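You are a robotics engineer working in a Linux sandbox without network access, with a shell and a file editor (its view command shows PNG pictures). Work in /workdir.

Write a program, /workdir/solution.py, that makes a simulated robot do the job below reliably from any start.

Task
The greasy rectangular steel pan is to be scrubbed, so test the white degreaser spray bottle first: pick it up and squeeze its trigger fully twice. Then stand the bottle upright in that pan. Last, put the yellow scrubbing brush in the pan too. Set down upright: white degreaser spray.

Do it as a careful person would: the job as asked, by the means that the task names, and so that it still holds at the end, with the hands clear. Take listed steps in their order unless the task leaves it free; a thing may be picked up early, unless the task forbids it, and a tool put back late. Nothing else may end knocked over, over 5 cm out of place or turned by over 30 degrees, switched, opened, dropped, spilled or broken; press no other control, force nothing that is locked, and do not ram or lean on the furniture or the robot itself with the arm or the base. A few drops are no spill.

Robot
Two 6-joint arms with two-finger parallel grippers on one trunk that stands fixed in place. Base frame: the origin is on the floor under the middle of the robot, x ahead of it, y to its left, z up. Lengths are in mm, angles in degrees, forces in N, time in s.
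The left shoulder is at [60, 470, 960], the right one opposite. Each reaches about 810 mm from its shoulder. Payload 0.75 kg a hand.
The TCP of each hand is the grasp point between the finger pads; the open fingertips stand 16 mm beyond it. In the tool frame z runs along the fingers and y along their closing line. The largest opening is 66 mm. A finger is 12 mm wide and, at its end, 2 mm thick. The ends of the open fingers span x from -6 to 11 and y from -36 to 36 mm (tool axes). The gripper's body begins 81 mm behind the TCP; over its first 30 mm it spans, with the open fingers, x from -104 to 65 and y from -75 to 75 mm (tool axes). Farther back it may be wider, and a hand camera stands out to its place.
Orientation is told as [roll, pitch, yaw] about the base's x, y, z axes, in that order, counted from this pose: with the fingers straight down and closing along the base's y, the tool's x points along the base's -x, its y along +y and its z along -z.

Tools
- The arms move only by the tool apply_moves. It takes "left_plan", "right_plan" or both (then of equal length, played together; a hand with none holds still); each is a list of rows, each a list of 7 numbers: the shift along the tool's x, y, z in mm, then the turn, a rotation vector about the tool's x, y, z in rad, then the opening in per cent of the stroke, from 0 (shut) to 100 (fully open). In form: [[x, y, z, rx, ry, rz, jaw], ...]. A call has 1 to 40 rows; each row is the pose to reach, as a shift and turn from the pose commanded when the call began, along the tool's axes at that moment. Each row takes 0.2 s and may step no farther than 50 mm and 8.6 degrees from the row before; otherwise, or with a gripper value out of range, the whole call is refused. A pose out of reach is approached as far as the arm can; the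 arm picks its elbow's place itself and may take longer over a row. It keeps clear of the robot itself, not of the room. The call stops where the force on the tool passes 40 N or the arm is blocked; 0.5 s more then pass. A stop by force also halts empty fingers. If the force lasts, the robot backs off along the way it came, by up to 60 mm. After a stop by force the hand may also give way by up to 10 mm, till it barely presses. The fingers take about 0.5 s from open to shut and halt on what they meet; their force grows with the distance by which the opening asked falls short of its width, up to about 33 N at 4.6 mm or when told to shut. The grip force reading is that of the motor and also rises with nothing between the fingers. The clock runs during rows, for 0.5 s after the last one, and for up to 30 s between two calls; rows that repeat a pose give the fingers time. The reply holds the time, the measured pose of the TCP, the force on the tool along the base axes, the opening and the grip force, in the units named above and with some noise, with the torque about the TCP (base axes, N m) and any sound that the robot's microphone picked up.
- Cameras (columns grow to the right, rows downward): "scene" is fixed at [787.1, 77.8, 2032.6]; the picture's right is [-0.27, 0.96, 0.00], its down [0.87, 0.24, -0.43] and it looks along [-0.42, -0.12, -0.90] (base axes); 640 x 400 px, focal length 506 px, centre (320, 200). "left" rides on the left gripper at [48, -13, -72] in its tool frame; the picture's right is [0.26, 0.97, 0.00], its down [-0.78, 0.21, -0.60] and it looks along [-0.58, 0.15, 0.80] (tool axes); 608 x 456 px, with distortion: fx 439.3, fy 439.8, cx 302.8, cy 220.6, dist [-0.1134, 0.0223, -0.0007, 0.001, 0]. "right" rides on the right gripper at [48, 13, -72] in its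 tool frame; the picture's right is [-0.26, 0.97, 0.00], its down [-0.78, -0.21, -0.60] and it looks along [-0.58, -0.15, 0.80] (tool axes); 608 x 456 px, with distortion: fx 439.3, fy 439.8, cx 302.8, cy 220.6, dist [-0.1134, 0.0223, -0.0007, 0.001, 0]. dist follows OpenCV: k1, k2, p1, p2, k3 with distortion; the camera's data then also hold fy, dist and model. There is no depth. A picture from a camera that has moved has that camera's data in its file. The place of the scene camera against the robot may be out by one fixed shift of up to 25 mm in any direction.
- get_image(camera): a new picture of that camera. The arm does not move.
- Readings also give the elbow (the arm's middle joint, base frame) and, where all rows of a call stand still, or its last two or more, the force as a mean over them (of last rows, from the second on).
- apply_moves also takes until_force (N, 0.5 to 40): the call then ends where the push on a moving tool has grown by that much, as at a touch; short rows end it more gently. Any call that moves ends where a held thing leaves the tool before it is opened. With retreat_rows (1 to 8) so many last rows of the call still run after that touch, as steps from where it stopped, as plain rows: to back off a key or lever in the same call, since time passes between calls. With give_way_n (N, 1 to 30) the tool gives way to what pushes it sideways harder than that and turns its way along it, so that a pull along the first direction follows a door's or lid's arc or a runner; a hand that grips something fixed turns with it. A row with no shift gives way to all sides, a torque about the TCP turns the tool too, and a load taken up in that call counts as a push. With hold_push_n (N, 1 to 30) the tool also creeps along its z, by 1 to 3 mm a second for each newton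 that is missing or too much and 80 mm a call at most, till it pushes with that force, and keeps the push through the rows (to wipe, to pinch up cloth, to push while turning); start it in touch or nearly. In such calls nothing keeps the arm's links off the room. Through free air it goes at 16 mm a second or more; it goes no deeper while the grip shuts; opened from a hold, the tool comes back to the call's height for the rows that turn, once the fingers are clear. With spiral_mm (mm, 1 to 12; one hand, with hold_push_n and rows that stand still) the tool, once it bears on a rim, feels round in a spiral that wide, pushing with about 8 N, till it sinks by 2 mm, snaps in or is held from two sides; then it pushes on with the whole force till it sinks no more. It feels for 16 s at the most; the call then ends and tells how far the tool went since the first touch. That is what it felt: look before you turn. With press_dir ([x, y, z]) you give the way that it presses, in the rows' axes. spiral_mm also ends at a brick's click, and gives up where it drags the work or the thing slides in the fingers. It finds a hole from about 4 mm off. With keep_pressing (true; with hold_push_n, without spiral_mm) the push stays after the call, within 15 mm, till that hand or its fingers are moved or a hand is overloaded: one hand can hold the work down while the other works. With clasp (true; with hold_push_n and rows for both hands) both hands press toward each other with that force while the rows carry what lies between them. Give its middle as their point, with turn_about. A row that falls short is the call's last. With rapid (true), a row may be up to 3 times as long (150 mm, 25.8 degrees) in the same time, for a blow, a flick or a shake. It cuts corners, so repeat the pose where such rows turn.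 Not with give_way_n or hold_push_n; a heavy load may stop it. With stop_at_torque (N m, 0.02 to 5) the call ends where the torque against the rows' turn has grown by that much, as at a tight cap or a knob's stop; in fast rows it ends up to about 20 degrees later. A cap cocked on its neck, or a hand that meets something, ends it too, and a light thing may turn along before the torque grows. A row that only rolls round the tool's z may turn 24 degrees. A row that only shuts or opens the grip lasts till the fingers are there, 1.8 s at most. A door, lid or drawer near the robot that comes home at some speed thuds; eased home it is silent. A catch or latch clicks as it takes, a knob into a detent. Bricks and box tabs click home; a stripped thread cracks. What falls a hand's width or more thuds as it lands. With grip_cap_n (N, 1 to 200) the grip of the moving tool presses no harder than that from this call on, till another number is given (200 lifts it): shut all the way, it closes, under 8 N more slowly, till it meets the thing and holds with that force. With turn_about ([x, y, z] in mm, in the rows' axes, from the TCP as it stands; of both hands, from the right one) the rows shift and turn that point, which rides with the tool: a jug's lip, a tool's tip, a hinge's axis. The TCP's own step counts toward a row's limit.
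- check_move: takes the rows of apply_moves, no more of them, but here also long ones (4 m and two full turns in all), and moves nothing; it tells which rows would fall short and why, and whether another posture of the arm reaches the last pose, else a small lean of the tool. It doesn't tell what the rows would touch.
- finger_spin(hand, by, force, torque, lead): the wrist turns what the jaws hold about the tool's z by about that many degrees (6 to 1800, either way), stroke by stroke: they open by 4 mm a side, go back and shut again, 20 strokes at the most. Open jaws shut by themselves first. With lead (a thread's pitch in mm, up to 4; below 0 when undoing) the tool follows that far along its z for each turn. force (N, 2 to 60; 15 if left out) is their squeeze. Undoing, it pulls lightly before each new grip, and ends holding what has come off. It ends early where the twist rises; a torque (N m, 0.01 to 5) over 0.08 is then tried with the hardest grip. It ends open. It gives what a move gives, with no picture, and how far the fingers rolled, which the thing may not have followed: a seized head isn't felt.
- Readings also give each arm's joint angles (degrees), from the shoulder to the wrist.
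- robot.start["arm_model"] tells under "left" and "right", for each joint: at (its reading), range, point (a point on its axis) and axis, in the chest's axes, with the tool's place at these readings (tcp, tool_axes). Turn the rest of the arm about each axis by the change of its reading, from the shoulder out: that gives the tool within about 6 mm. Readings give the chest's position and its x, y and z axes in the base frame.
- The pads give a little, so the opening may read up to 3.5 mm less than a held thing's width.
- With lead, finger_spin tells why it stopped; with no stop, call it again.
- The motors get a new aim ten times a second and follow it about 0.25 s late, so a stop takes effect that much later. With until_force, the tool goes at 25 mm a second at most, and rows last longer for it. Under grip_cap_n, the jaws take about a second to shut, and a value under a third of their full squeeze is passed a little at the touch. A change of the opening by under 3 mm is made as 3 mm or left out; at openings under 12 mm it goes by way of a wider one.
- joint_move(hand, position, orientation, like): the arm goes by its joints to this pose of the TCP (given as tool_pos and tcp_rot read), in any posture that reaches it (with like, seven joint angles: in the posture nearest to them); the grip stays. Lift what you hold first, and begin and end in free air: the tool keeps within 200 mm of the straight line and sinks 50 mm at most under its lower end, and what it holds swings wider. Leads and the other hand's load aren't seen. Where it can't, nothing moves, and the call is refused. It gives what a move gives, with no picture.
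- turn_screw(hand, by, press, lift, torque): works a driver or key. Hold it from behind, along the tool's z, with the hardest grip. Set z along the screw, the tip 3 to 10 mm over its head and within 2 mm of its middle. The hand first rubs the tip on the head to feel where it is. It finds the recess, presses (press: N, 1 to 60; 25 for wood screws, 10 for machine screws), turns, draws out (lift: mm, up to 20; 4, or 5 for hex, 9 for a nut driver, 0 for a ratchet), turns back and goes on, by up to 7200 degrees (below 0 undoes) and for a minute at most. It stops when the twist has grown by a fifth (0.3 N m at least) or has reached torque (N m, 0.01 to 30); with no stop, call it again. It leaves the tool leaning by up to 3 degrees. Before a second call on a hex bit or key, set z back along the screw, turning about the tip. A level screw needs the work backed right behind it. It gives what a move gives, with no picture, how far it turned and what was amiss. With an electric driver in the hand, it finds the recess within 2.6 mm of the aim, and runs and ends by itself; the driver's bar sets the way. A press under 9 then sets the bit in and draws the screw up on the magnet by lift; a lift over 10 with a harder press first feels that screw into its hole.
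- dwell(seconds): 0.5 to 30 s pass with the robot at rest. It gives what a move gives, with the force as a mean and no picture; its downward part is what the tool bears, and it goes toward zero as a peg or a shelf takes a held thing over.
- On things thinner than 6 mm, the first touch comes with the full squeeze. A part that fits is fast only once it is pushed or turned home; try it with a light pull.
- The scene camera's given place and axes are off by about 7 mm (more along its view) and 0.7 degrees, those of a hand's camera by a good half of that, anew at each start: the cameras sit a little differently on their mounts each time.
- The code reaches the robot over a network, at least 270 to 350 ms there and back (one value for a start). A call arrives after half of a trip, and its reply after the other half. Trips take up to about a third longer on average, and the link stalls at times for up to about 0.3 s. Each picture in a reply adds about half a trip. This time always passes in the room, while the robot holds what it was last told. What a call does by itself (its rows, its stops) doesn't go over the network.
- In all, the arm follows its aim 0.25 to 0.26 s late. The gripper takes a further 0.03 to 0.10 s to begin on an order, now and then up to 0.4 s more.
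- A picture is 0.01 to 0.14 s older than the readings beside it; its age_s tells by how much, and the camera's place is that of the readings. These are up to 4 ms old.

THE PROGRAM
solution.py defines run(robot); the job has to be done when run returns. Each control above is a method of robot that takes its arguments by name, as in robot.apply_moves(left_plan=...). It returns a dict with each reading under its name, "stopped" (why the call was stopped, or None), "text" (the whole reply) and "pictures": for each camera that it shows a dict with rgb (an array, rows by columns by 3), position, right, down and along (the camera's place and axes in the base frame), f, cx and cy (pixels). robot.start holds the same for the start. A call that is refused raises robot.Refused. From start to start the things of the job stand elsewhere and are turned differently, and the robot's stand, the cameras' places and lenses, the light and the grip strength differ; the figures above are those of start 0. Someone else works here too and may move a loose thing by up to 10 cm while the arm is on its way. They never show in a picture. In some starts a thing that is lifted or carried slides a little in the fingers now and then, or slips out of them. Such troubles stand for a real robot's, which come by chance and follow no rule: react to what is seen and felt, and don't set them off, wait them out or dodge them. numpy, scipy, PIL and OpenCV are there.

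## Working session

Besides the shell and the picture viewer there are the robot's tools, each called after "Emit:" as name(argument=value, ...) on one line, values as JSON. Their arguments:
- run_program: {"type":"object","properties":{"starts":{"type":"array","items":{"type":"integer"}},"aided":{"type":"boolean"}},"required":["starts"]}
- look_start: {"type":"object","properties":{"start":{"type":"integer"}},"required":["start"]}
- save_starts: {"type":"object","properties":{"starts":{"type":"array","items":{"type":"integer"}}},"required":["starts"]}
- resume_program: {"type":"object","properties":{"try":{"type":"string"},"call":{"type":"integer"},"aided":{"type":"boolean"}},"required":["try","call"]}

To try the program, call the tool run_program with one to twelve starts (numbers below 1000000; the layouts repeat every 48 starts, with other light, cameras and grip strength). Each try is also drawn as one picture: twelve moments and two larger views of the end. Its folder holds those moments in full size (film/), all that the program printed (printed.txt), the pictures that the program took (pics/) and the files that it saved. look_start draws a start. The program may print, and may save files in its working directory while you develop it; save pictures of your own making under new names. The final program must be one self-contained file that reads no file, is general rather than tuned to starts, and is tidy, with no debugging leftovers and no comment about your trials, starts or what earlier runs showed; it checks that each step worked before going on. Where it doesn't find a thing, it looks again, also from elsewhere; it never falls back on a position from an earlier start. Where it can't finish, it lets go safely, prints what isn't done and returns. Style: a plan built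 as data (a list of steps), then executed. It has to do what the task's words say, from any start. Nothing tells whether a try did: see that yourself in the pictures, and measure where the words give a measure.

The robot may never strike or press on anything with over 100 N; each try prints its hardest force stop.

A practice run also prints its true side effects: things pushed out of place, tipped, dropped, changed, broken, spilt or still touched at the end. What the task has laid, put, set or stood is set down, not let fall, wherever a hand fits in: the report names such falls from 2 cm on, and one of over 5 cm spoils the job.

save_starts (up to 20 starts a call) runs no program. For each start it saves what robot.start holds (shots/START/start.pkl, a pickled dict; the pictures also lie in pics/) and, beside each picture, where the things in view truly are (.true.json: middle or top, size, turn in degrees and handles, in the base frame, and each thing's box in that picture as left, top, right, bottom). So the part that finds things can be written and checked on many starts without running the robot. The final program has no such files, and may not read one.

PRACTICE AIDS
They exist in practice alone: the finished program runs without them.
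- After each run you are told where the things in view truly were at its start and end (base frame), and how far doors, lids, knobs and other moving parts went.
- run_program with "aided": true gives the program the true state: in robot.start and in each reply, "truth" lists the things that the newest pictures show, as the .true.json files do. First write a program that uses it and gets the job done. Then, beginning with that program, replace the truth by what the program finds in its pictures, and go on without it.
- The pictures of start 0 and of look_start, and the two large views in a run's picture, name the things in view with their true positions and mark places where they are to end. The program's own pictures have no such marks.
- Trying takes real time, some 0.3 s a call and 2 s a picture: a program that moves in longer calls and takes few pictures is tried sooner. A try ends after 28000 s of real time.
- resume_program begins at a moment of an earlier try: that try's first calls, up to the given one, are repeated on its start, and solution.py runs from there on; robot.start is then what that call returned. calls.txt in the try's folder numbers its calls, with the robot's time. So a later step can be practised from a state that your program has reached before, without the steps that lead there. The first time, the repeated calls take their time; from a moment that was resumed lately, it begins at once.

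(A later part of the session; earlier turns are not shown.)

```bash
cd /workdir/dev; cat src/i_skills.py
```

```text
# ---------------------------------------------------------------- skills

HELD_WIDTH = {"bottle": (27.0, 42.0), "brush": (19.0, 33.0)}
EASE_OFF = {"bottle": 0.0, "brush": 4.0}       # the hand aims this much higher, so as not to press when it opens
MOST_SLIDE = 14.0               # a bottle that has slid farther leaves no room for the other hand
DOUBTFUL = 20.0                 # a thing found so far off may have been moved while the hand was hiding it
FAR_OUT = 582.0                 # a place for the bottle is chosen anew if it turns out to stretch the arm beyond this
LOOKOUTS = [np.array([waist, -25.0, elbow, 0, 120, 0]) for waist, elbow in ((45, 64), (20, 78), (60, 88))]


def upright(pose, about):
    """The pose without its tilt, turned about a point of the thing."""
    return turned(pose, righting(pose[:3, 2]), apply(pose, about))


def check_unmoved(name, pose, before):
    if pose is None or np.linalg.norm(offset(name, pose, before)) > MOVED:
        raise Setback(f"the {name} has been moved")


def pulled_fully(width, angle, aslant):
    """Judges a pull by the width of collar and trigger together, and by the trigger's angle in a picture.

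    The collar alone is under 37 mm wide; the two measure less in fingers that stand aslant to them."""
    most = {TRIGGER_STOP: 53.7, None: 52.2}.get(angle, 51.3 - 0.3 * max(aslant, 0))
    return 37 < width < most and (angle is None or angle > 14)


class Skills:
    def __init__(self, rig, room):
        self.rig, self.room = rig, room

    # -- getting about

    def route(self, arm, goal):
        """The legs of a way to a posture, or None."""
        if goal is None:
            return None
        fields = [(Obstacles(self.room.solids(arm.hand)), 1.0), (Obstacles([(TRUNK_SOLID, np.eye(4))]), 1.0),
                  (Obstacles(self.room.unseen(arm.hand)), 0.5)]
        return free_route(arm.hand, arm.posture, goal, fields, arm.cloud, arm.held)

    def way_down(self, arm, pose):
        """The tool's poses from above a place for the held thing down to it."""
        goal = pose @ arm.grip
        if not self.room.over_pan(pose[:3, 3] - self.room.bias(arm.hand), PAN_BOTTOM):
            return [in_reach(arm.hand, arm.held, shifted(goal, LIFT * UP), 6), in_reach(arm.hand, arm.held, goal)]
        above = over_rim(arm.hand, arm.held, goal)
        return [short_of(arm.hand, above) if arm.held == "bottle" else above, above, in_reach(arm.hand, arm.held, goal)]

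    def can_carry(self, arm, pose):
        return self.route(arm, easiest_posture(arm.hand, pose @ arm.grip)) is not None

    def can_put(self, arm, pose):
        first, *further = self.way_down(arm, pose)
        legs = self.route(arm, easiest_posture(arm.hand, first))
        path = legs and arm.path_through(further, legs[-1][-1])
        return path is not None and distance(forward(arm.hand, path[-1])[0], further[-1]) < 12

    def legs_to(self, arm, goal):
        legs = self.route(arm, goal)
        if legs is None:
            raise Setback(f"the {arm.hand} arm finds no free way")
        return legs

    def withdraw(self, arm):
        """Opens an empty hand and takes it back out the way it went in; low down, the fingers open only narrowly."""
        way = [pose for pose in arm.way_out
               if distance(pose, arm.way_out[-1]) < distance(arm.pose, arm.way_out[-1]) + 12]
        arm.way_out = way[1:]       # what is left to try if this is stopped
        if arm.jaw < 100:
            arm.set_jaw(NARROW_OPENING if arm.pose[2, 3] < COUNTER + OVER_RIM else FULL_OPENING, 3)
        # Where a joint's limit bars the way, the hand goes it a little turned, or else as far as it can.
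        ways = ([turned(pose, spin("z", turn), pose[:3, 3]) for pose in way[:count]]
                for count in range(len(way), 0, -1) for turn in (0, -6, 6, -12, 12))
        if path := next(filter(None, map(arm.path_through, ways)), None):
            arm.follow(path, 12)
        arm.way_out = []
        if arm.jaw < 100:
            arm.set_jaw(FULL_OPENING)

    def travel(self, arm, goal):
        """Takes an empty hand to a posture."""
        self.withdraw(arm)
        if goal is None or np.abs(goal - arm.posture).max() > 3:
            for leg in self.legs_to(arm, goal):
                arm.swing(leg[-1])

    def park(self):
        """Takes the empty hands out to the sides, the one that is farther out first."""
        empty = [arm for arm in self.rig.arms.values() if not arm.held]
        for arm in empty:
            self.withdraw(arm)
        for arm in sorted(empty, key=lambda a: -SIDE[a.hand] * a.pose[1, 3]):
            self.travel(arm, PARKED)

    def search_about(self):
        """Looks from several sides with the empty hands' cameras until no thing is missing."""
        for arm in self.rig.arms.values():
            for posture in LOOKOUTS:
                if self.room.missing() and not arm.held:
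                    self.travel(arm, posture)
                    self.room.look_out(arm)
            self.park()

    @staticmethod
    def measure_slide(arm):
        """Notes how the bottle has slid in the fingers, down or toward the palm."""
        view = arm.look(past_fingers=False)
        slide = bottle_slide(view, arm.pose @ inverse(arm.fresh))
        if slide is not None and distance(shifted(arm.fresh, -slide), arm.grip) > 5:
            arm.grip = shifted(arm.fresh, -slide)

    @staticmethod
    def measure_pivot(arm):
        """Notes how the brush has turned in the fingers; gives whether it has."""
        pose = pivoted_brush(arm.look(), arm.pose, arm.grip)
        if pose is not None:
            arm.grip = inverse(pose) @ arm.pose
        return pose is not None

    def keep_height(self, arm):
        """Looks how the load sits in the fingers, and lifts it by as much as it has sunk."""
        grip, height = arm.grip, arm.load_height
        (self.measure_slide if arm.held == "bottle" else self.measure_pivot)(arm)
        if arm.load_height < height - 3:
            arm.move(shifted(arm.pose, (height - arm.load_height) * UP), pace=10)
        if angle_between(grip, arm.grip) > 10:
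            raise Setback(f"the {arm.held} has turned in the fingers")

    def carry(self, arm, goal):
        """Takes a laden hand to a pose."""
        arm.goal, arm.way_out = goal, []
        for leg in self.legs_to(arm, easiest_posture(arm.hand, goal)):
            arm.follow(leg, 18)
        arm.settle(goal, 4, 12)
        self.keep_height(arm)

    # -- coming close to a thing

    def sight_again(self, arm, name, expected, slack, all_round=False):
        """The thing's pose by the hand's camera; it looks a second time, more widely, before giving up."""
        for more in (0, 12):
            pose = self.room.sight(arm, name, expected, slack + more, all_round)
            if pose is not None:
                return pose
        raise Setback(f"the {arm.hand} hand's camera doesn't see the {name}")

    def face(self, arm, name, stage, all_round=False):
        """Finds a thing from about a stage of the way to it, lines up on it and looks again; gives its pose."""
        expected = self.room.pose(name, arm.hand)
        rough = shifted(expected, offset(name, self.sight_again(arm, name, expected, 60), expected))
        if (path := arm.path_through([rough @ stage])) is not None:
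            arm.follow(path, 20)
        pose = self.sight_again(arm, name, rough, 20, all_round)
        check_unmoved(name, pose, rough)
        return pose

    def close_in(self, arm, name, first, stages):
        """From the first stage on to the last, each time by a new look at the thing; gives its pose."""
        pose = first
        if distance(arm.pose, pose @ stages[0]) > 8:
            arm.move(pose @ stages[0], pace=8)
            pose = self.sight_again(arm, name, pose, 10)
        for k, stage in enumerate(stages[1:], 1):
            check_unmoved(name, pose, first)
            arm.way_out = [pose @ earlier for earlier in stages[k - 1::-1]]
            arm.move(pose @ stage, pace=max(5.0, 14.0 - 3 * k))
            pose = self.sight_again(arm, name, pose, 10)
        check_unmoved(name, pose, first)
        return pose

    # -- taking and setting down

    def come_up_to(self, arm, name, stage):
        """Brings an empty hand to the first stage before a standing thing; gives its pose by that hand's camera."""
        room, planned = self.room, self.room.poses[name]
        self.travel(arm, easiest_posture(arm.hand, room.pose(name, arm.hand) @ stage))
        room.survey()
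        check_unmoved(name, room.poses.get(name), planned)
        pose, facing = self.face(arm, name, stage, all_round=True), arm.posture
        if np.linalg.norm(offset(name, pose, room.pose(name, arm.hand))) > DOUBTFUL:
            if name not in room.survey():
                self.travel(arm, PARKED)
                room.survey()
            check_unmoved(name, room.poses.get(name), planned)
        room.note_bias(arm.hand, name, pose)
        self.travel(arm, facing)
        if abs(wrap(yaw_of(pose) - yaw_of(planned))) > 36:
            room.poses[name] = standing(*room.poses[name][:3, 3], yaw_of(pose))
            raise Setback(f"the {name} is turned otherwise than it seemed")
        return pose

    def pick(self, arm, name, grip):
        room, stages = self.room, APPROACH[name](grip)
        arm.goal = room.pose(name, arm.hand) @ grip
        pose = self.come_up_to(arm, name, stages[0])
        if name == "brush" and Planner(room, arm.hand).around(name).gap(HAND_CLOUD, pose @ grip) < 14:
            arm.set_jaw(NARROW_OPENING)
        pose = self.close_in(arm, name, pose, stages)
        if distance(arm.pose, pose @ grip) > 3:
            arm.move(pose @ grip, pace=5)
        room.note_bias(arm.hand, name, pose)
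        arm.set_jaw(HELD_WIDTH[name][1], 1)
        arm.set_jaw(0, 3)
        if not HELD_WIDTH[name][0] < arm.opening < HELD_WIDTH[name][1]:
            raise Setback(f"the fingers missed the {name}")
        arm.grip = arm.fresh = inverse(upright(pose, grip[:3, 3])) @ arm.pose
        arm.held, arm.way_out = name, [shifted(arm.way_out[-1], 30 * UP)]
        high = room.in_pan(name) or name == "brush"
        del room.poses[name]
        self.keep_height(arm)
        arm.settle(over_rim(arm.hand, name, arm.pose) if high else shifted(arm.pose, LIFT * UP), 8, 10)
        self.keep_height(arm)

    def touch_down(self, arm, goal):
        """Lowers the load toward a pose of the tool until it sinks no more; gives how high above it that is."""
        top, stalls = arm.pose, 0
        height = top[2, 3] - goal[2, 3]
        while stalls < 2:
            above = arm.pose[2, 3] - goal[2, 3]
            if above < -35:
                raise Setback(f"the {arm.held} meets no ground")
            step = 6.0 if stalls or above < 36 else min(22.0, above - 24)
            aim = blend(goal, top, max(above - step, 0) / height)
            arm.move(shifted(aim, min(above - step, 0) * UP), pace=8)
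            stalls = stalls + 1 if above - (arm.pose[2, 3] - goal[2, 3]) < 0.35 * step else 0
        return arm.pose[2, 3] - goal[2, 3]

    def set_down(self, arm, pose):
        """From above a pose of the thing: lowers it till it stands, lets go and draws back; gives whether it could."""
        room, name, top = self.room, arm.held, arm.pose
        early = self.touch_down(arm, in_reach(arm.hand, name, pose @ arm.grip))
        if early > 45 or early > 15 and name == "brush" and self.measure_pivot(arm):
            arm.settle(top, 8, 10)
            return False
        rest = arm.load_pose
        level = pose[2, 3] - room.bias(arm.hand)[2]
        room.poses[name] = standing(*(rest[:2, 3] - room.bias(arm.hand)[:2]), level, yaw_of(rest))
        arm.held, arm.goal, arm.way_out = None, None, [top] if name == "brush" else []
        arm.move(shifted(arm.pose, EASE_OFF[name] * UP))
        arm.set_jaw(HELD_WIDTH[name][1], 2)
        if name == "bottle":
            slide = arm.grip[2, 3] + early - WAIST
            if slide > MOST_SLIDE:
                arm.move(shifted(arm.pose, -slide * UP), pace=8)
            arm.way_out = waist_approach(arm.pose)[-2::-1]
        self.withdraw(arm)
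        return True

    def free_spot(self, arm):
        """The handiest pose on the counter for a held thing, or None."""
        options = Planner(self.room, arm.hand).counter_options(arm)
        return next((pose for _, pose in options if self.can_put(arm, pose)), None)

    def put_aside(self, arm, pose):
        """Sets the held thing down at a pose on the counter; with none, where a turn of the waist finds most room."""
        if pose is None:
            planner = Planner(self.room, arm.hand)
            arm.follow(joint_path(arm.posture, planner.roomiest_swing(arm)), 18)
            pose = planner.spot_below(arm.load_pose)
        else:
            self.carry(arm, self.way_down(arm, pose)[0])
        if np.hypot(*(arm.load_pose - pose)[:2, 3]) > 2 * MOVED:
            raise Setback(f"the {arm.held} did not get to its place on the counter")
        if not self.set_down(arm, pose):
            raise Setback(f"the {arm.held} met something on its way down")

    def turned_to_reach(self, arm, pose):
        """A pose of the bottle, turned about its axis where that spares the shoulder from drawing back."""
        planner = Planner(self.room, arm.hand)

        def cost(turn):
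            other = pose @ standing(0, 0, 0, turn)
            hover = over_rim(arm.hand, "bottle", other @ arm.grip)
            path = arm.path_through([hover])
            miss = distance(forward(arm.hand, path[-1])[0], hover) if path else np.inf
            return over(miss, 3, 4) + abs(turn) / 8 + min(planner.putting("bottle", other, arm.grip), 50)

        return pose @ standing(0, 0, 0, min(sorted(range(-40, 41, 8), key=abs), key=cost))

    def line_up(self, arm, inside):
        """Brings the held thing over a pose in the pan's frame, by the scene camera; gives the pose that it is over."""
        room, name = self.room, arm.held
        for _ in range(3):
            room.check_over_pan(arm)
            pose = room.pose("pan", arm.hand) @ inside
            if name == "bottle":
                pose = self.turned_to_reach(arm, standing(*pose[:3, 3], yaw_of(arm.load_pose)))
            hover = over_rim(arm.hand, name, pose @ arm.grip)
            off = distance(arm.pose, hover)
            if off > 2.5 * MOVED:
                raise Setback("the pan is not where it was")
            if name == "bottle" and stretch(arm.hand, hover) > max(FAR_OUT, stretch(arm.hand, arm.goal) + 16):
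                raise Setback("the bottle's place in the pan is farther out than it seemed")
            if off > 3:
                arm.settle(hover, 3, 10)
            if off < 10:
                break
        if distance(arm.pose, hover) > 16:
            raise Setback(f"the {name} did not get over its place in the pan")
        self.keep_height(arm)
        return pose

    def put_in_pan(self, arm, pose):
        """Sets the held thing down in the pan; a bottle that meets the rim is tried again nearer the middle."""
        inside = inverse(self.room.pose("pan", arm.hand)) @ pose
        self.carry(arm, self.way_down(arm, pose)[0])
        for _ in range(3 if arm.held == "bottle" else 1):
            if self.set_down(arm, self.line_up(arm, inside)):
                return
            inside[:2, 3] -= np.clip(inside[:2, 3], -22, 22)
        raise Setback(f"the {arm.held} met something on its way down into the pan")

    # -- the trigger

    def reach_for_trigger(self, arm, side):
        """Brings an empty hand up to the trigger of the bottle in the other hand; gives the bottle's pose."""
        stages = trigger_approach(side)[:-1]
        self.travel(arm, easiest_posture(arm.hand, self.room.pose("bottle", arm.hand) @ stages[0]))
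        pose = self.face(arm, "bottle", stages[0])
        self.room.note_bias(arm.hand, "bottle", pose)
        return self.close_in(arm, "bottle", pose, stages)

    def pull_trigger(self, arm, side, pose, lower):
        """Pinches trigger and collar, from the hand's last stage; gives whether the trigger has reached its stop.

        The shut fingers turn back a little, so that their friction draws a stiff trigger home."""
        *stages, seat = [shifted(stage, -lower * UP) for stage in (*trigger_approach(side), trigger_seat(side))]
        pose = self.close_in(arm, "bottle", pose, stages[-2:])
        arm.way_out = [pose @ stage for stage in stages[::-1]]
        arm.move(pose @ seat, pace=5)
        arm.set_jaw(0, 5)
        if (path := arm.path_through([arm.pose @ inverse(trigger_seat(side)) @ trigger_seat(side, 7)])) is not None:
            arm.follow(path, 5)
        angle, turn = trigger_pull(arm.look(), pose, side)
        way_out = [pose @ standing(0, 0, 0, turn) @ stage for stage in stages[::-1]]
        if arm.path_through(way_out[:3]) is not None:
            arm.way_out = way_out
        return pulled_fully(arm.opening, angle, side * turn)

    def release_trigger(self, arm, pose):
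        """Lets the trigger spring back and takes the hand back to its last stage; gives the bottle's new pose."""
        arm.set_jaw(FULL_OPENING, 3)
        arm.move(*arm.way_out[:2], pace=5)
        arm.way_out = arm.way_out[2:]
        pose, holder = self.sight_again(arm, "bottle", pose, 10), self.rig.other(arm)
        turn = yaw_of(inverse(self.room.pose("bottle", arm.hand)) @ pose)
        if abs(turn) > 10:      # the bottle has turned in the holding fingers
            holder.grip, holder.fresh = (standing(0, 0, 0, -turn) @ grip for grip in (holder.grip, holder.fresh))
        return pose
```

```bash
cd /workdir/dev; cat src/j_job.py src/f_robot.py
```

```text
# ---------------------------------------------------------------- the job

class Job:
    """The steps' actions, and what has been achieved so far."""

    def __init__(self, robot):
        self.rig = Rig(robot)
        self.room = Room(self.rig)
        self.skills = Skills(self.rig, self.room)
        self.squeezes = 0
        self.bottle_taken = False
        self.bad_grip = False           # a stroke of the trigger has failed with the bottle held as it is
        self.brush_tries = 0            # how often the brush has been brought to a place since it was taken
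        self.at_trigger = None          # while the free hand stands ready there: its side, and the pose that it sees
        self.begun = self.looked_over = False

    def holds(self, name):
        return self.rig.holding(name) is not None

    def begin(self):
        if any(arm.mount is None for arm in self.rig.arms.values()):
            pictures = self.rig.robot.start["pictures"]
            for hand, arm in self.rig.arms.items():
                arm.calibrate(pictures[hand])
            self.room.survey(self.room.overview(pictures["scene"]))
        self.skills.park()
        self.room.poses.clear()
        self.begun = True

    def find_things(self):
        self.skills.park()
        self.room.survey()
        if self.room.missing():
            self.skills.search_about()
            self.room.survey()
        if self.room.missing():
            raise Setback("not seen: " + ", ".join(self.room.missing()))

    def take(self, hand, name, grip):
        if hand is None:
            raise Setback(f"no hand can reach the {name}")
        self.skills.travel(self.rig.arms[OTHER[hand]], PARKED)
        self.skills.pick(self.rig.arms[hand], name, grip)

    def take_bottle(self):
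        poses = {hand: self.room.pose("bottle", hand) for hand in SIDE}
        _, hand, grip = Choices(self.room).bottle_grip(poses, self.squeezes < 2, 10 if self.bottle_taken else 0)
        self.take(hand, "bottle", grip)
        self.bottle_taken = True

    def regrips_bottle(self, choices, arm, cost):
        """Stands the bottle on the counter, to be taken anew, if going on in this grip costs more."""
        if cost < choices.cost_anew(arm.lean):
            return False
        anew, pose = choices.bottle_stop(arm, self.squeezes < 2, partial(self.skills.can_put, arm))
        if cost < anew:
            return False
        self.skills.put_aside(arm, pose)
        return True

    def check_grip(self, holder):
        self.skills.measure_slide(holder)
        if holder.grip[2, 3] > WAIST + MOST_SLIDE:
            raise Setback("the bottle has slid in the fingers")

    def present_trigger(self):
        holder, choices = self.rig.holding("bottle"), Choices(self.room)
        cost, station, side = np.inf, None, None
        if not self.bad_grip and holder.grip[2, 3] <= WAIST + MOST_SLIDE:
            cost, station, side = choices.station(holder.hand, holder.lean, grip_bearing(holder.grip),
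                                                  partial(self.skills.can_carry, holder))
        self.bad_grip = False
        if not self.regrips_bottle(choices, holder, cost):
            self.skills.carry(holder, station @ holder.grip)
            self.check_grip(holder)
            self.at_trigger = side, self.skills.reach_for_trigger(self.rig.other(holder), side)

    def squeeze(self):
        holder = self.rig.holding("bottle")
        arm, self.bad_grip = self.rig.other(holder), True
        for lower in (0, 4):
            side, pose = self.at_trigger
            self.check_grip(holder)
            if Planner.crowding(grip_bearing(holder.grip), side) == np.inf:
                raise Setback("the trigger has turned too near the holding hand")
            full = self.skills.pull_trigger(arm, side, pose, lower)
            self.squeezes, self.bad_grip = self.squeezes + int(full), not full
            self.at_trigger = side, self.skills.release_trigger(arm, pose)
            if full:
                return
        raise Setback("the trigger does not go all the way")

    def stand_bottle(self):
        self.stand_back()
        if self.room.missing():
            return
        arm, choices = self.rig.holding("bottle"), Choices(self.room)
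        self.skills.keep_height(arm)
        cost, pose = choices.with_brush_room(arm.hand, choices.planners[arm.hand].pan_options(arm),
                                             partial(self.skills.can_put, arm))
        if not self.regrips_bottle(choices, arm, cost):
            self.skills.put_in_pan(arm, pose)
            self.stand_back()

    def take_brush(self):
        choices = Choices(self.room)
        _, hand, dip = choices.brush_way(*self.room.poses["bottle"][:2, 3])
        if hand is None:
            raise Setback("no hand can bring the brush into the pan")
        _, first, grip = choices.brush_fetch(hand, dip)
        self.take(first, "brush", grip)
        self.brush_tries = 0

    def lay_brush(self):
        """Lays the brush in the pan, or on the counter if it has to be taken anew for that."""
        arm = self.rig.holding("brush")
        end, dip = min(itertools.product((0, 180), HELD_DIPS), key=lambda g: angle_between(handle_grip(*g), arm.grip))
        _, pose, in_pan = Choices(self.room).brush_use(arm.hand, dip, self.room.poses["bottle"][:3, 3])
        self.brush_tries += 1
        if pose is None or self.brush_tries % 3 == 0:
            self.skills.put_aside(arm, self.skills.free_spot(arm))
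        else:
            pose = pose @ handle_grip(0, dip) @ inverse(handle_grip(end, dip))
            (self.skills.put_in_pan if in_pan else self.skills.put_aside)(arm, pose)

    def stand_back(self):
        """Takes the empty hands out of the way and looks how things stand."""
        self.at_trigger = None
        self.skills.park()
        self.room.survey()

    def look_over(self):
        self.stand_back()
        self.looked_over = bottle_stands(self) and self.room.in_pan("brush")

    def recover(self):
        for arm in self.rig.arms.values():
            if arm.goal is not None:
                arm.shunned, arm.goal = arm.shunned + [arm.goal], None
        self.stand_back()
        for name in self.room.seen_by_hand:
            if name == "pan" or not self.room.in_pan(name):
                self.room.poses.pop(name, None)

    def give_up(self):
        """Sets down what is held, at a free place or else near where it is, and takes the hands clear."""
        for arm in self.rig.arms.values():
            for attempt in range(5):
                if arm.held:
                    with reported():
                        self.skills.put_aside(arm, self.skills.free_spot(arm) if attempt < 3 else None)
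                    arm.shunned += [arm.goal] * (arm.goal is not None)
        with reported():
            self.skills.park()


@dataclass(frozen=True)
class Step:
    words: str
    done: object        # tells from the job's state whether the step is behind it
    action: object


def bottle_stands(job):
    return job.squeezes >= 2 and job.room.in_pan("bottle")


PLAN = [
    Step("take the hands out of the view", lambda job: job.begun, Job.begin),
    Step("find the pan, the bottle and the brush", lambda job: not job.room.missing(), Job.find_things),
    Step("pick up the bottle", lambda job: job.holds("bottle") or bottle_stands(job), Job.take_bottle),
    Step("bring the free hand to the trigger", lambda job: job.at_trigger or job.squeezes >= 2, Job.present_trigger),
    Step("squeeze the trigger fully", lambda job: job.squeezes >= 1, Job.squeeze),
    Step("squeeze the trigger fully again", lambda job: job.squeezes >= 2, Job.squeeze),
    Step("stand the bottle upright in the pan", bottle_stands, Job.stand_bottle),
    Step("pick up the brush", lambda job: job.holds("brush") or job.room.in_pan("brush"), Job.take_brush),
    Step("put the brush in the pan", lambda job: job.room.in_pan("brush"), Job.lay_brush),
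    Step("take the hands clear and look the work over", lambda job: job.looked_over, Job.look_over),
]
MOST_ACTIONS, MOST_SETBACKS = 60, 12


@contextmanager
def reported(setbacks=None):
    """Prints whatever goes wrong, and adds it to a list; nothing may end the program with a thing in the air."""
    try:
        yield
    except Exception as setback:
        print(f"  setback: {setback if isinstance(setback, Setback) else repr(setback)}")
        if setbacks is not None:
            setbacks.append(setback)


def run(robot):
    job, setbacks = Job(robot), []
    for _ in range(MOST_ACTIONS):
        step = next((step for step in PLAN if not step.done(job)), None)
        if step is None or len(setbacks) > MOST_SETBACKS:
            break
        print(step.words)
        before = len(setbacks)
        with reported(setbacks):
            step.action(job)
        if len(setbacks) > before:
            with reported():
                job.recover()
    undone = [step.words for step in PLAN if not step.done(job)]
    if undone:
        job.give_up()
        print("Not done:", "; ".join(undone))
    else:
        print("The job is done.")
# ---------------------------------------------------------------- robot

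# A soft joint hangs below its aim by SAG times the weight on it, and trails the aim in the sense
# of its last motion by STICK plus STICK_BY_WEIGHT times that weight. Moves aim ahead by as much.
MASSES = np.array([0.3, 0.5, 0.5])      # at the elbow, the wrist and the tool, kg
LOAD = {None: 0.0, "brush": 0.05, "bottle": 0.45}
SAG = np.array([0, 2.5, 1.1, 3.0, 3.0, 0])
STICK = np.array([0.12, 0.35, 0.4, 0.2, 0.25, 0.2])
STICK_BY_WEIGHT = np.array([0, 1.2, 0.2, 0, 0, 0])
EMPTY_OPENING = 12.0
SWING = np.array([32, 25, 32, 60, 50, 60])      # the most that each joint turns in one joint_move


class Arm:
    def __init__(self, rig, hand):
        self.rig, self.hand = rig, hand
        self.jaw = 100.0
        self.held, self.grip = None, None       # what it holds, and the tool's pose in that thing's frame
        self.fresh = None                       # the grip before the thing could slide
        self.way_out = []                       # the poses that take the hand back out from a thing
        self.goal, self.shunned = None, []      # the pose that it last set out for, and those that ended badly
        self.sense = np.zeros(6)                # how each joint moved last, -1 to 1
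        self.lead = self.lag(self.posture)      # how far the joints' aims are ahead of them
        self.mount = None                       # the camera's pose in the tool's frame

    def reading(self, name):
        return self.rig.readings[f"{self.hand}_{name}"]

    @property
    def pose(self):
        turn = Rotation.from_euler("xyz", self.reading("tcp_rot"), degrees=True).as_matrix()
        return pose_of(self.reading("tool_pos"), turn @ FINGERS_DOWN)

    @property
    def posture(self):
        joints = np.delete(self.reading("joint angles"), 2)
        exact = nearest_posture(self.hand, self.pose, joints)
        return exact if exact is not None and np.abs(exact - joints).max() < 3 else joints

    @property
    def lean(self):
        return int(np.ceil(self.posture[1]))

    @property
    def opening(self):
        return self.reading("opening")

    @property
    def load_pose(self):
        return self.pose @ inverse(self.grip)

    @property
    def load_height(self):
        return apply(self.load_pose, CLOUD[self.held])[:, 2].min()

    @property
    def cloud(self):
        """Points of the hand and of what it holds, in the tool's frame."""
        if self.held is None:
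            return HAND_CLOUD
        return np.concatenate([HAND_CLOUD, apply(inverse(self.grip), CLOUD[self.held])])

    def lag(self, posture):
        def energy(joints):
            tool, elbow, wrist = forward(self.hand, joints)
            return (MASSES @ (elbow[2], wrist[2], tool[2, 3]) + LOAD[self.held] * tool[2, 3]) / 1000

        level = energy(posture)
        weight = np.array([energy(posture + nudge) - level for nudge in np.degrees(1e-3) * np.eye(6)]) / 1e-3
        return SAG * weight + self.sense * (STICK + STICK_BY_WEIGHT * np.abs(weight))

    def aim_for(self, posture, coming_from):
        """The pose to command so that the arm comes to rest in this posture."""
        self.sense = np.clip(self.sense + (posture - coming_from) / 0.15, -1, 1)
        if self.held == "bottle" and posture[1] < coming_from[1] + 1e-3 and overload(self.hand, posture) > 0:
            self.sense[1] = 0
        self.lead = self.lag(posture)
        return forward(self.hand, posture + self.lead)[0]

    def follow(self, path, pace):
        """Plays a path of postures smoothly, at up to `pace` mm a row."""
        path = np.array(path)
        places = np.array([forward(self.hand, posture)[0][:3, 3] for posture in path])
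        effort = np.maximum(np.linalg.norm(np.diff(places, axis=0), axis=1) / pace,
                            np.abs(np.diff(path, axis=0)).max(1) / min(0.4 * pace, 5))
        effort = np.concatenate([[0], np.cumsum(effort + 1e-6)])
        share = np.linspace(0, 1, int(1.3 * effort[-1]) + 3)
        marks = effort[-1] * (share - 0.3 * np.sin(2 * np.pi * share) / (2 * np.pi))
        steps = np.stack([np.interp(marks, effort, joint) for joint in path.T], axis=1)
        aims = [forward(self.hand, steps[0] + self.lead)[0]]
        early = path[0] - (path[min(2, len(path) - 1)] - path[0])
        for posture, before in zip(steps, [early, *steps]):
            aim, last = self.aim_for(posture, before), aims[-1]
            parts = int(max(distance(last, aim) / 30, angle_between(last, aim) / 7.5)) + 1
            aims += [blend(last, aim, (k + 1) / parts) for k in range(parts)]
        aims.append(aims[-1])
        for first in range(0, len(aims) - 1, 40):
            moves = [inverse(aims[first]) @ aim for aim in aims[first + 1:first + 41]]
            rows = [[*move[:3, 3].tolist(), *turn_vector(move[:3, :3]).tolist(), self.jaw] for move in moves]
            if "out of reach" in self.rig.call("apply_moves", **{f"{self.hand}_plan": rows})["text"]:
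                if distance(self.pose, forward(self.hand, path[-1])[0]) < 12:
                    return
                self.sense = np.zeros(6)
                self.lead = self.lag(self.posture)
                raise Setback(f"the {self.hand} arm fell short of its way")

    def path_through(self, goals, start=None):
        """The postures that take the tool straight from pose to pose, or None."""
        path = [self.posture if start is None else start]
        for goal in goals:
            leg = line_path(self.hand, path[-1], goal)
            if leg and self.held == "bottle":
                leg = eased(self.hand, leg)
            if leg is None:
                return None
            path += leg[1:]
        return path

    def move(self, *goals, pace=20.0):
        """Takes the tool straight from pose to pose; gives the pose where it is to come to rest."""
        path = self.path_through(goals)
        if path is None:
            raise Setback(f"a pose is out of the {self.hand} arm's reach")
        self.follow(path, pace)
        return forward(self.hand, path[-1])[0]

    def settle(self, goal, within, pace=20.0):
        """Moves to a pose, and again while the joints' friction leaves the tool too far from it."""
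        for _ in range(3):
            if distance(self.move(goal, pace=pace), self.pose) <= within:
                break

    def swing(self, goal):
        """Goes by the joints to a posture, in steps too short for the robot to choose another way."""
        start = self.posture
        for posture in np.linspace(start, goal, int((np.abs(goal - start) / SWING).max()) + 2)[1:]:
            sense, lead = self.sense, self.lead
            aim = self.aim_for(posture, self.posture)
            with warnings.catch_warnings(action="ignore"):
                angles = Rotation.from_matrix(aim[:3, :3] @ FINGERS_DOWN).as_euler("xyz", degrees=True)
            try:
                self.rig.call("joint_move", hand=self.hand, position=aim[:3, 3].tolist(),
                              orientation=angles.tolist(), like=np.insert(posture, 2, 0).tolist())
            except Refusal:
                self.sense, self.lead = sense, lead
                self.follow(joint_path(self.posture, posture), 20)

    def set_jaw(self, opening, rows=2):
        """Opens or shuts the fingers (opening in mm) and gives the reply."""
        self.jaw = float(np.clip(100 * opening / FULL_OPENING, 0, 100))
        return self.rig.call("apply_moves", **{f"{self.hand}_plan": [[0, 0, 0, 0, 0, 0, self.jaw]] * rows})

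    def calibrate(self, picture):
        """Finds how the camera really sits from where the open fingers show in its picture."""
        view = View(picture, inverse(self.pose) @ View.camera_of(picture))
        axes = view.camera[:3, :3]
        _, pose, shift = view.search(FINGERS, [pose_of(d * axes[:, 2]) for d in range(-12, 13, 4)], 40, 2)[0]
        guess = shifted(pose, axes[:, :2] @ shift * 100 / view.f)
        fingers = view.fit(FINGERS, guess, np.array([8, 8, 8, 0.3, 0.3, 0.3]), (12, 8, 8, 5, 3, 3))
        self.mount = inverse(fingers.pose) @ view.camera
        return fingers.score

    def look(self, past_fingers=True):
        view = View(self.rig.picture(self.hand), self.pose @ self.mount)
        if past_fingers:
            view.hide(finger_parts(self.opening), self.pose, 8)
        return view


class Rig:
    """The robot with its newest readings."""

    def __init__(self, robot):
        self.robot, self.readings = robot, dict(robot.start)
        self.arms = {hand: Arm(self, hand) for hand in SIDE}

    def call(self, name, **arguments):
        try:
            reply = getattr(self.robot, name)(**arguments)
        except self.robot.Refused as refusal:
            raise Refusal(f"a move was refused: {refusal}") from None
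        self.readings.update(reply)
        for hand, arm in self.arms.items():
            if reply.get("stopped") and (f"{hand}_plan" in arguments or arguments.get("hand") == hand):
                arm.lead = np.zeros(6)      # a stop sets the aim back to where the arm is
        for arm in self.arms.values():
            if arm.held and arm.opening < EMPTY_OPENING:
                lost, arm.held = arm.held, None
                raise Setback(f"the {lost} slipped out of the {arm.hand} hand")
        if reply.get("stopped"):
            raise Setback(f"a move was stopped: {reply['stopped']}")
        return reply

    def picture(self, camera):
        return self.call("get_image", camera=camera)["pictures"][camera]

    def other(self, arm):
        return self.arms[OTHER[arm.hand]]

    def holding(self, name):
        return next((arm for arm in self.arms.values() if arm.held == name), None)
```

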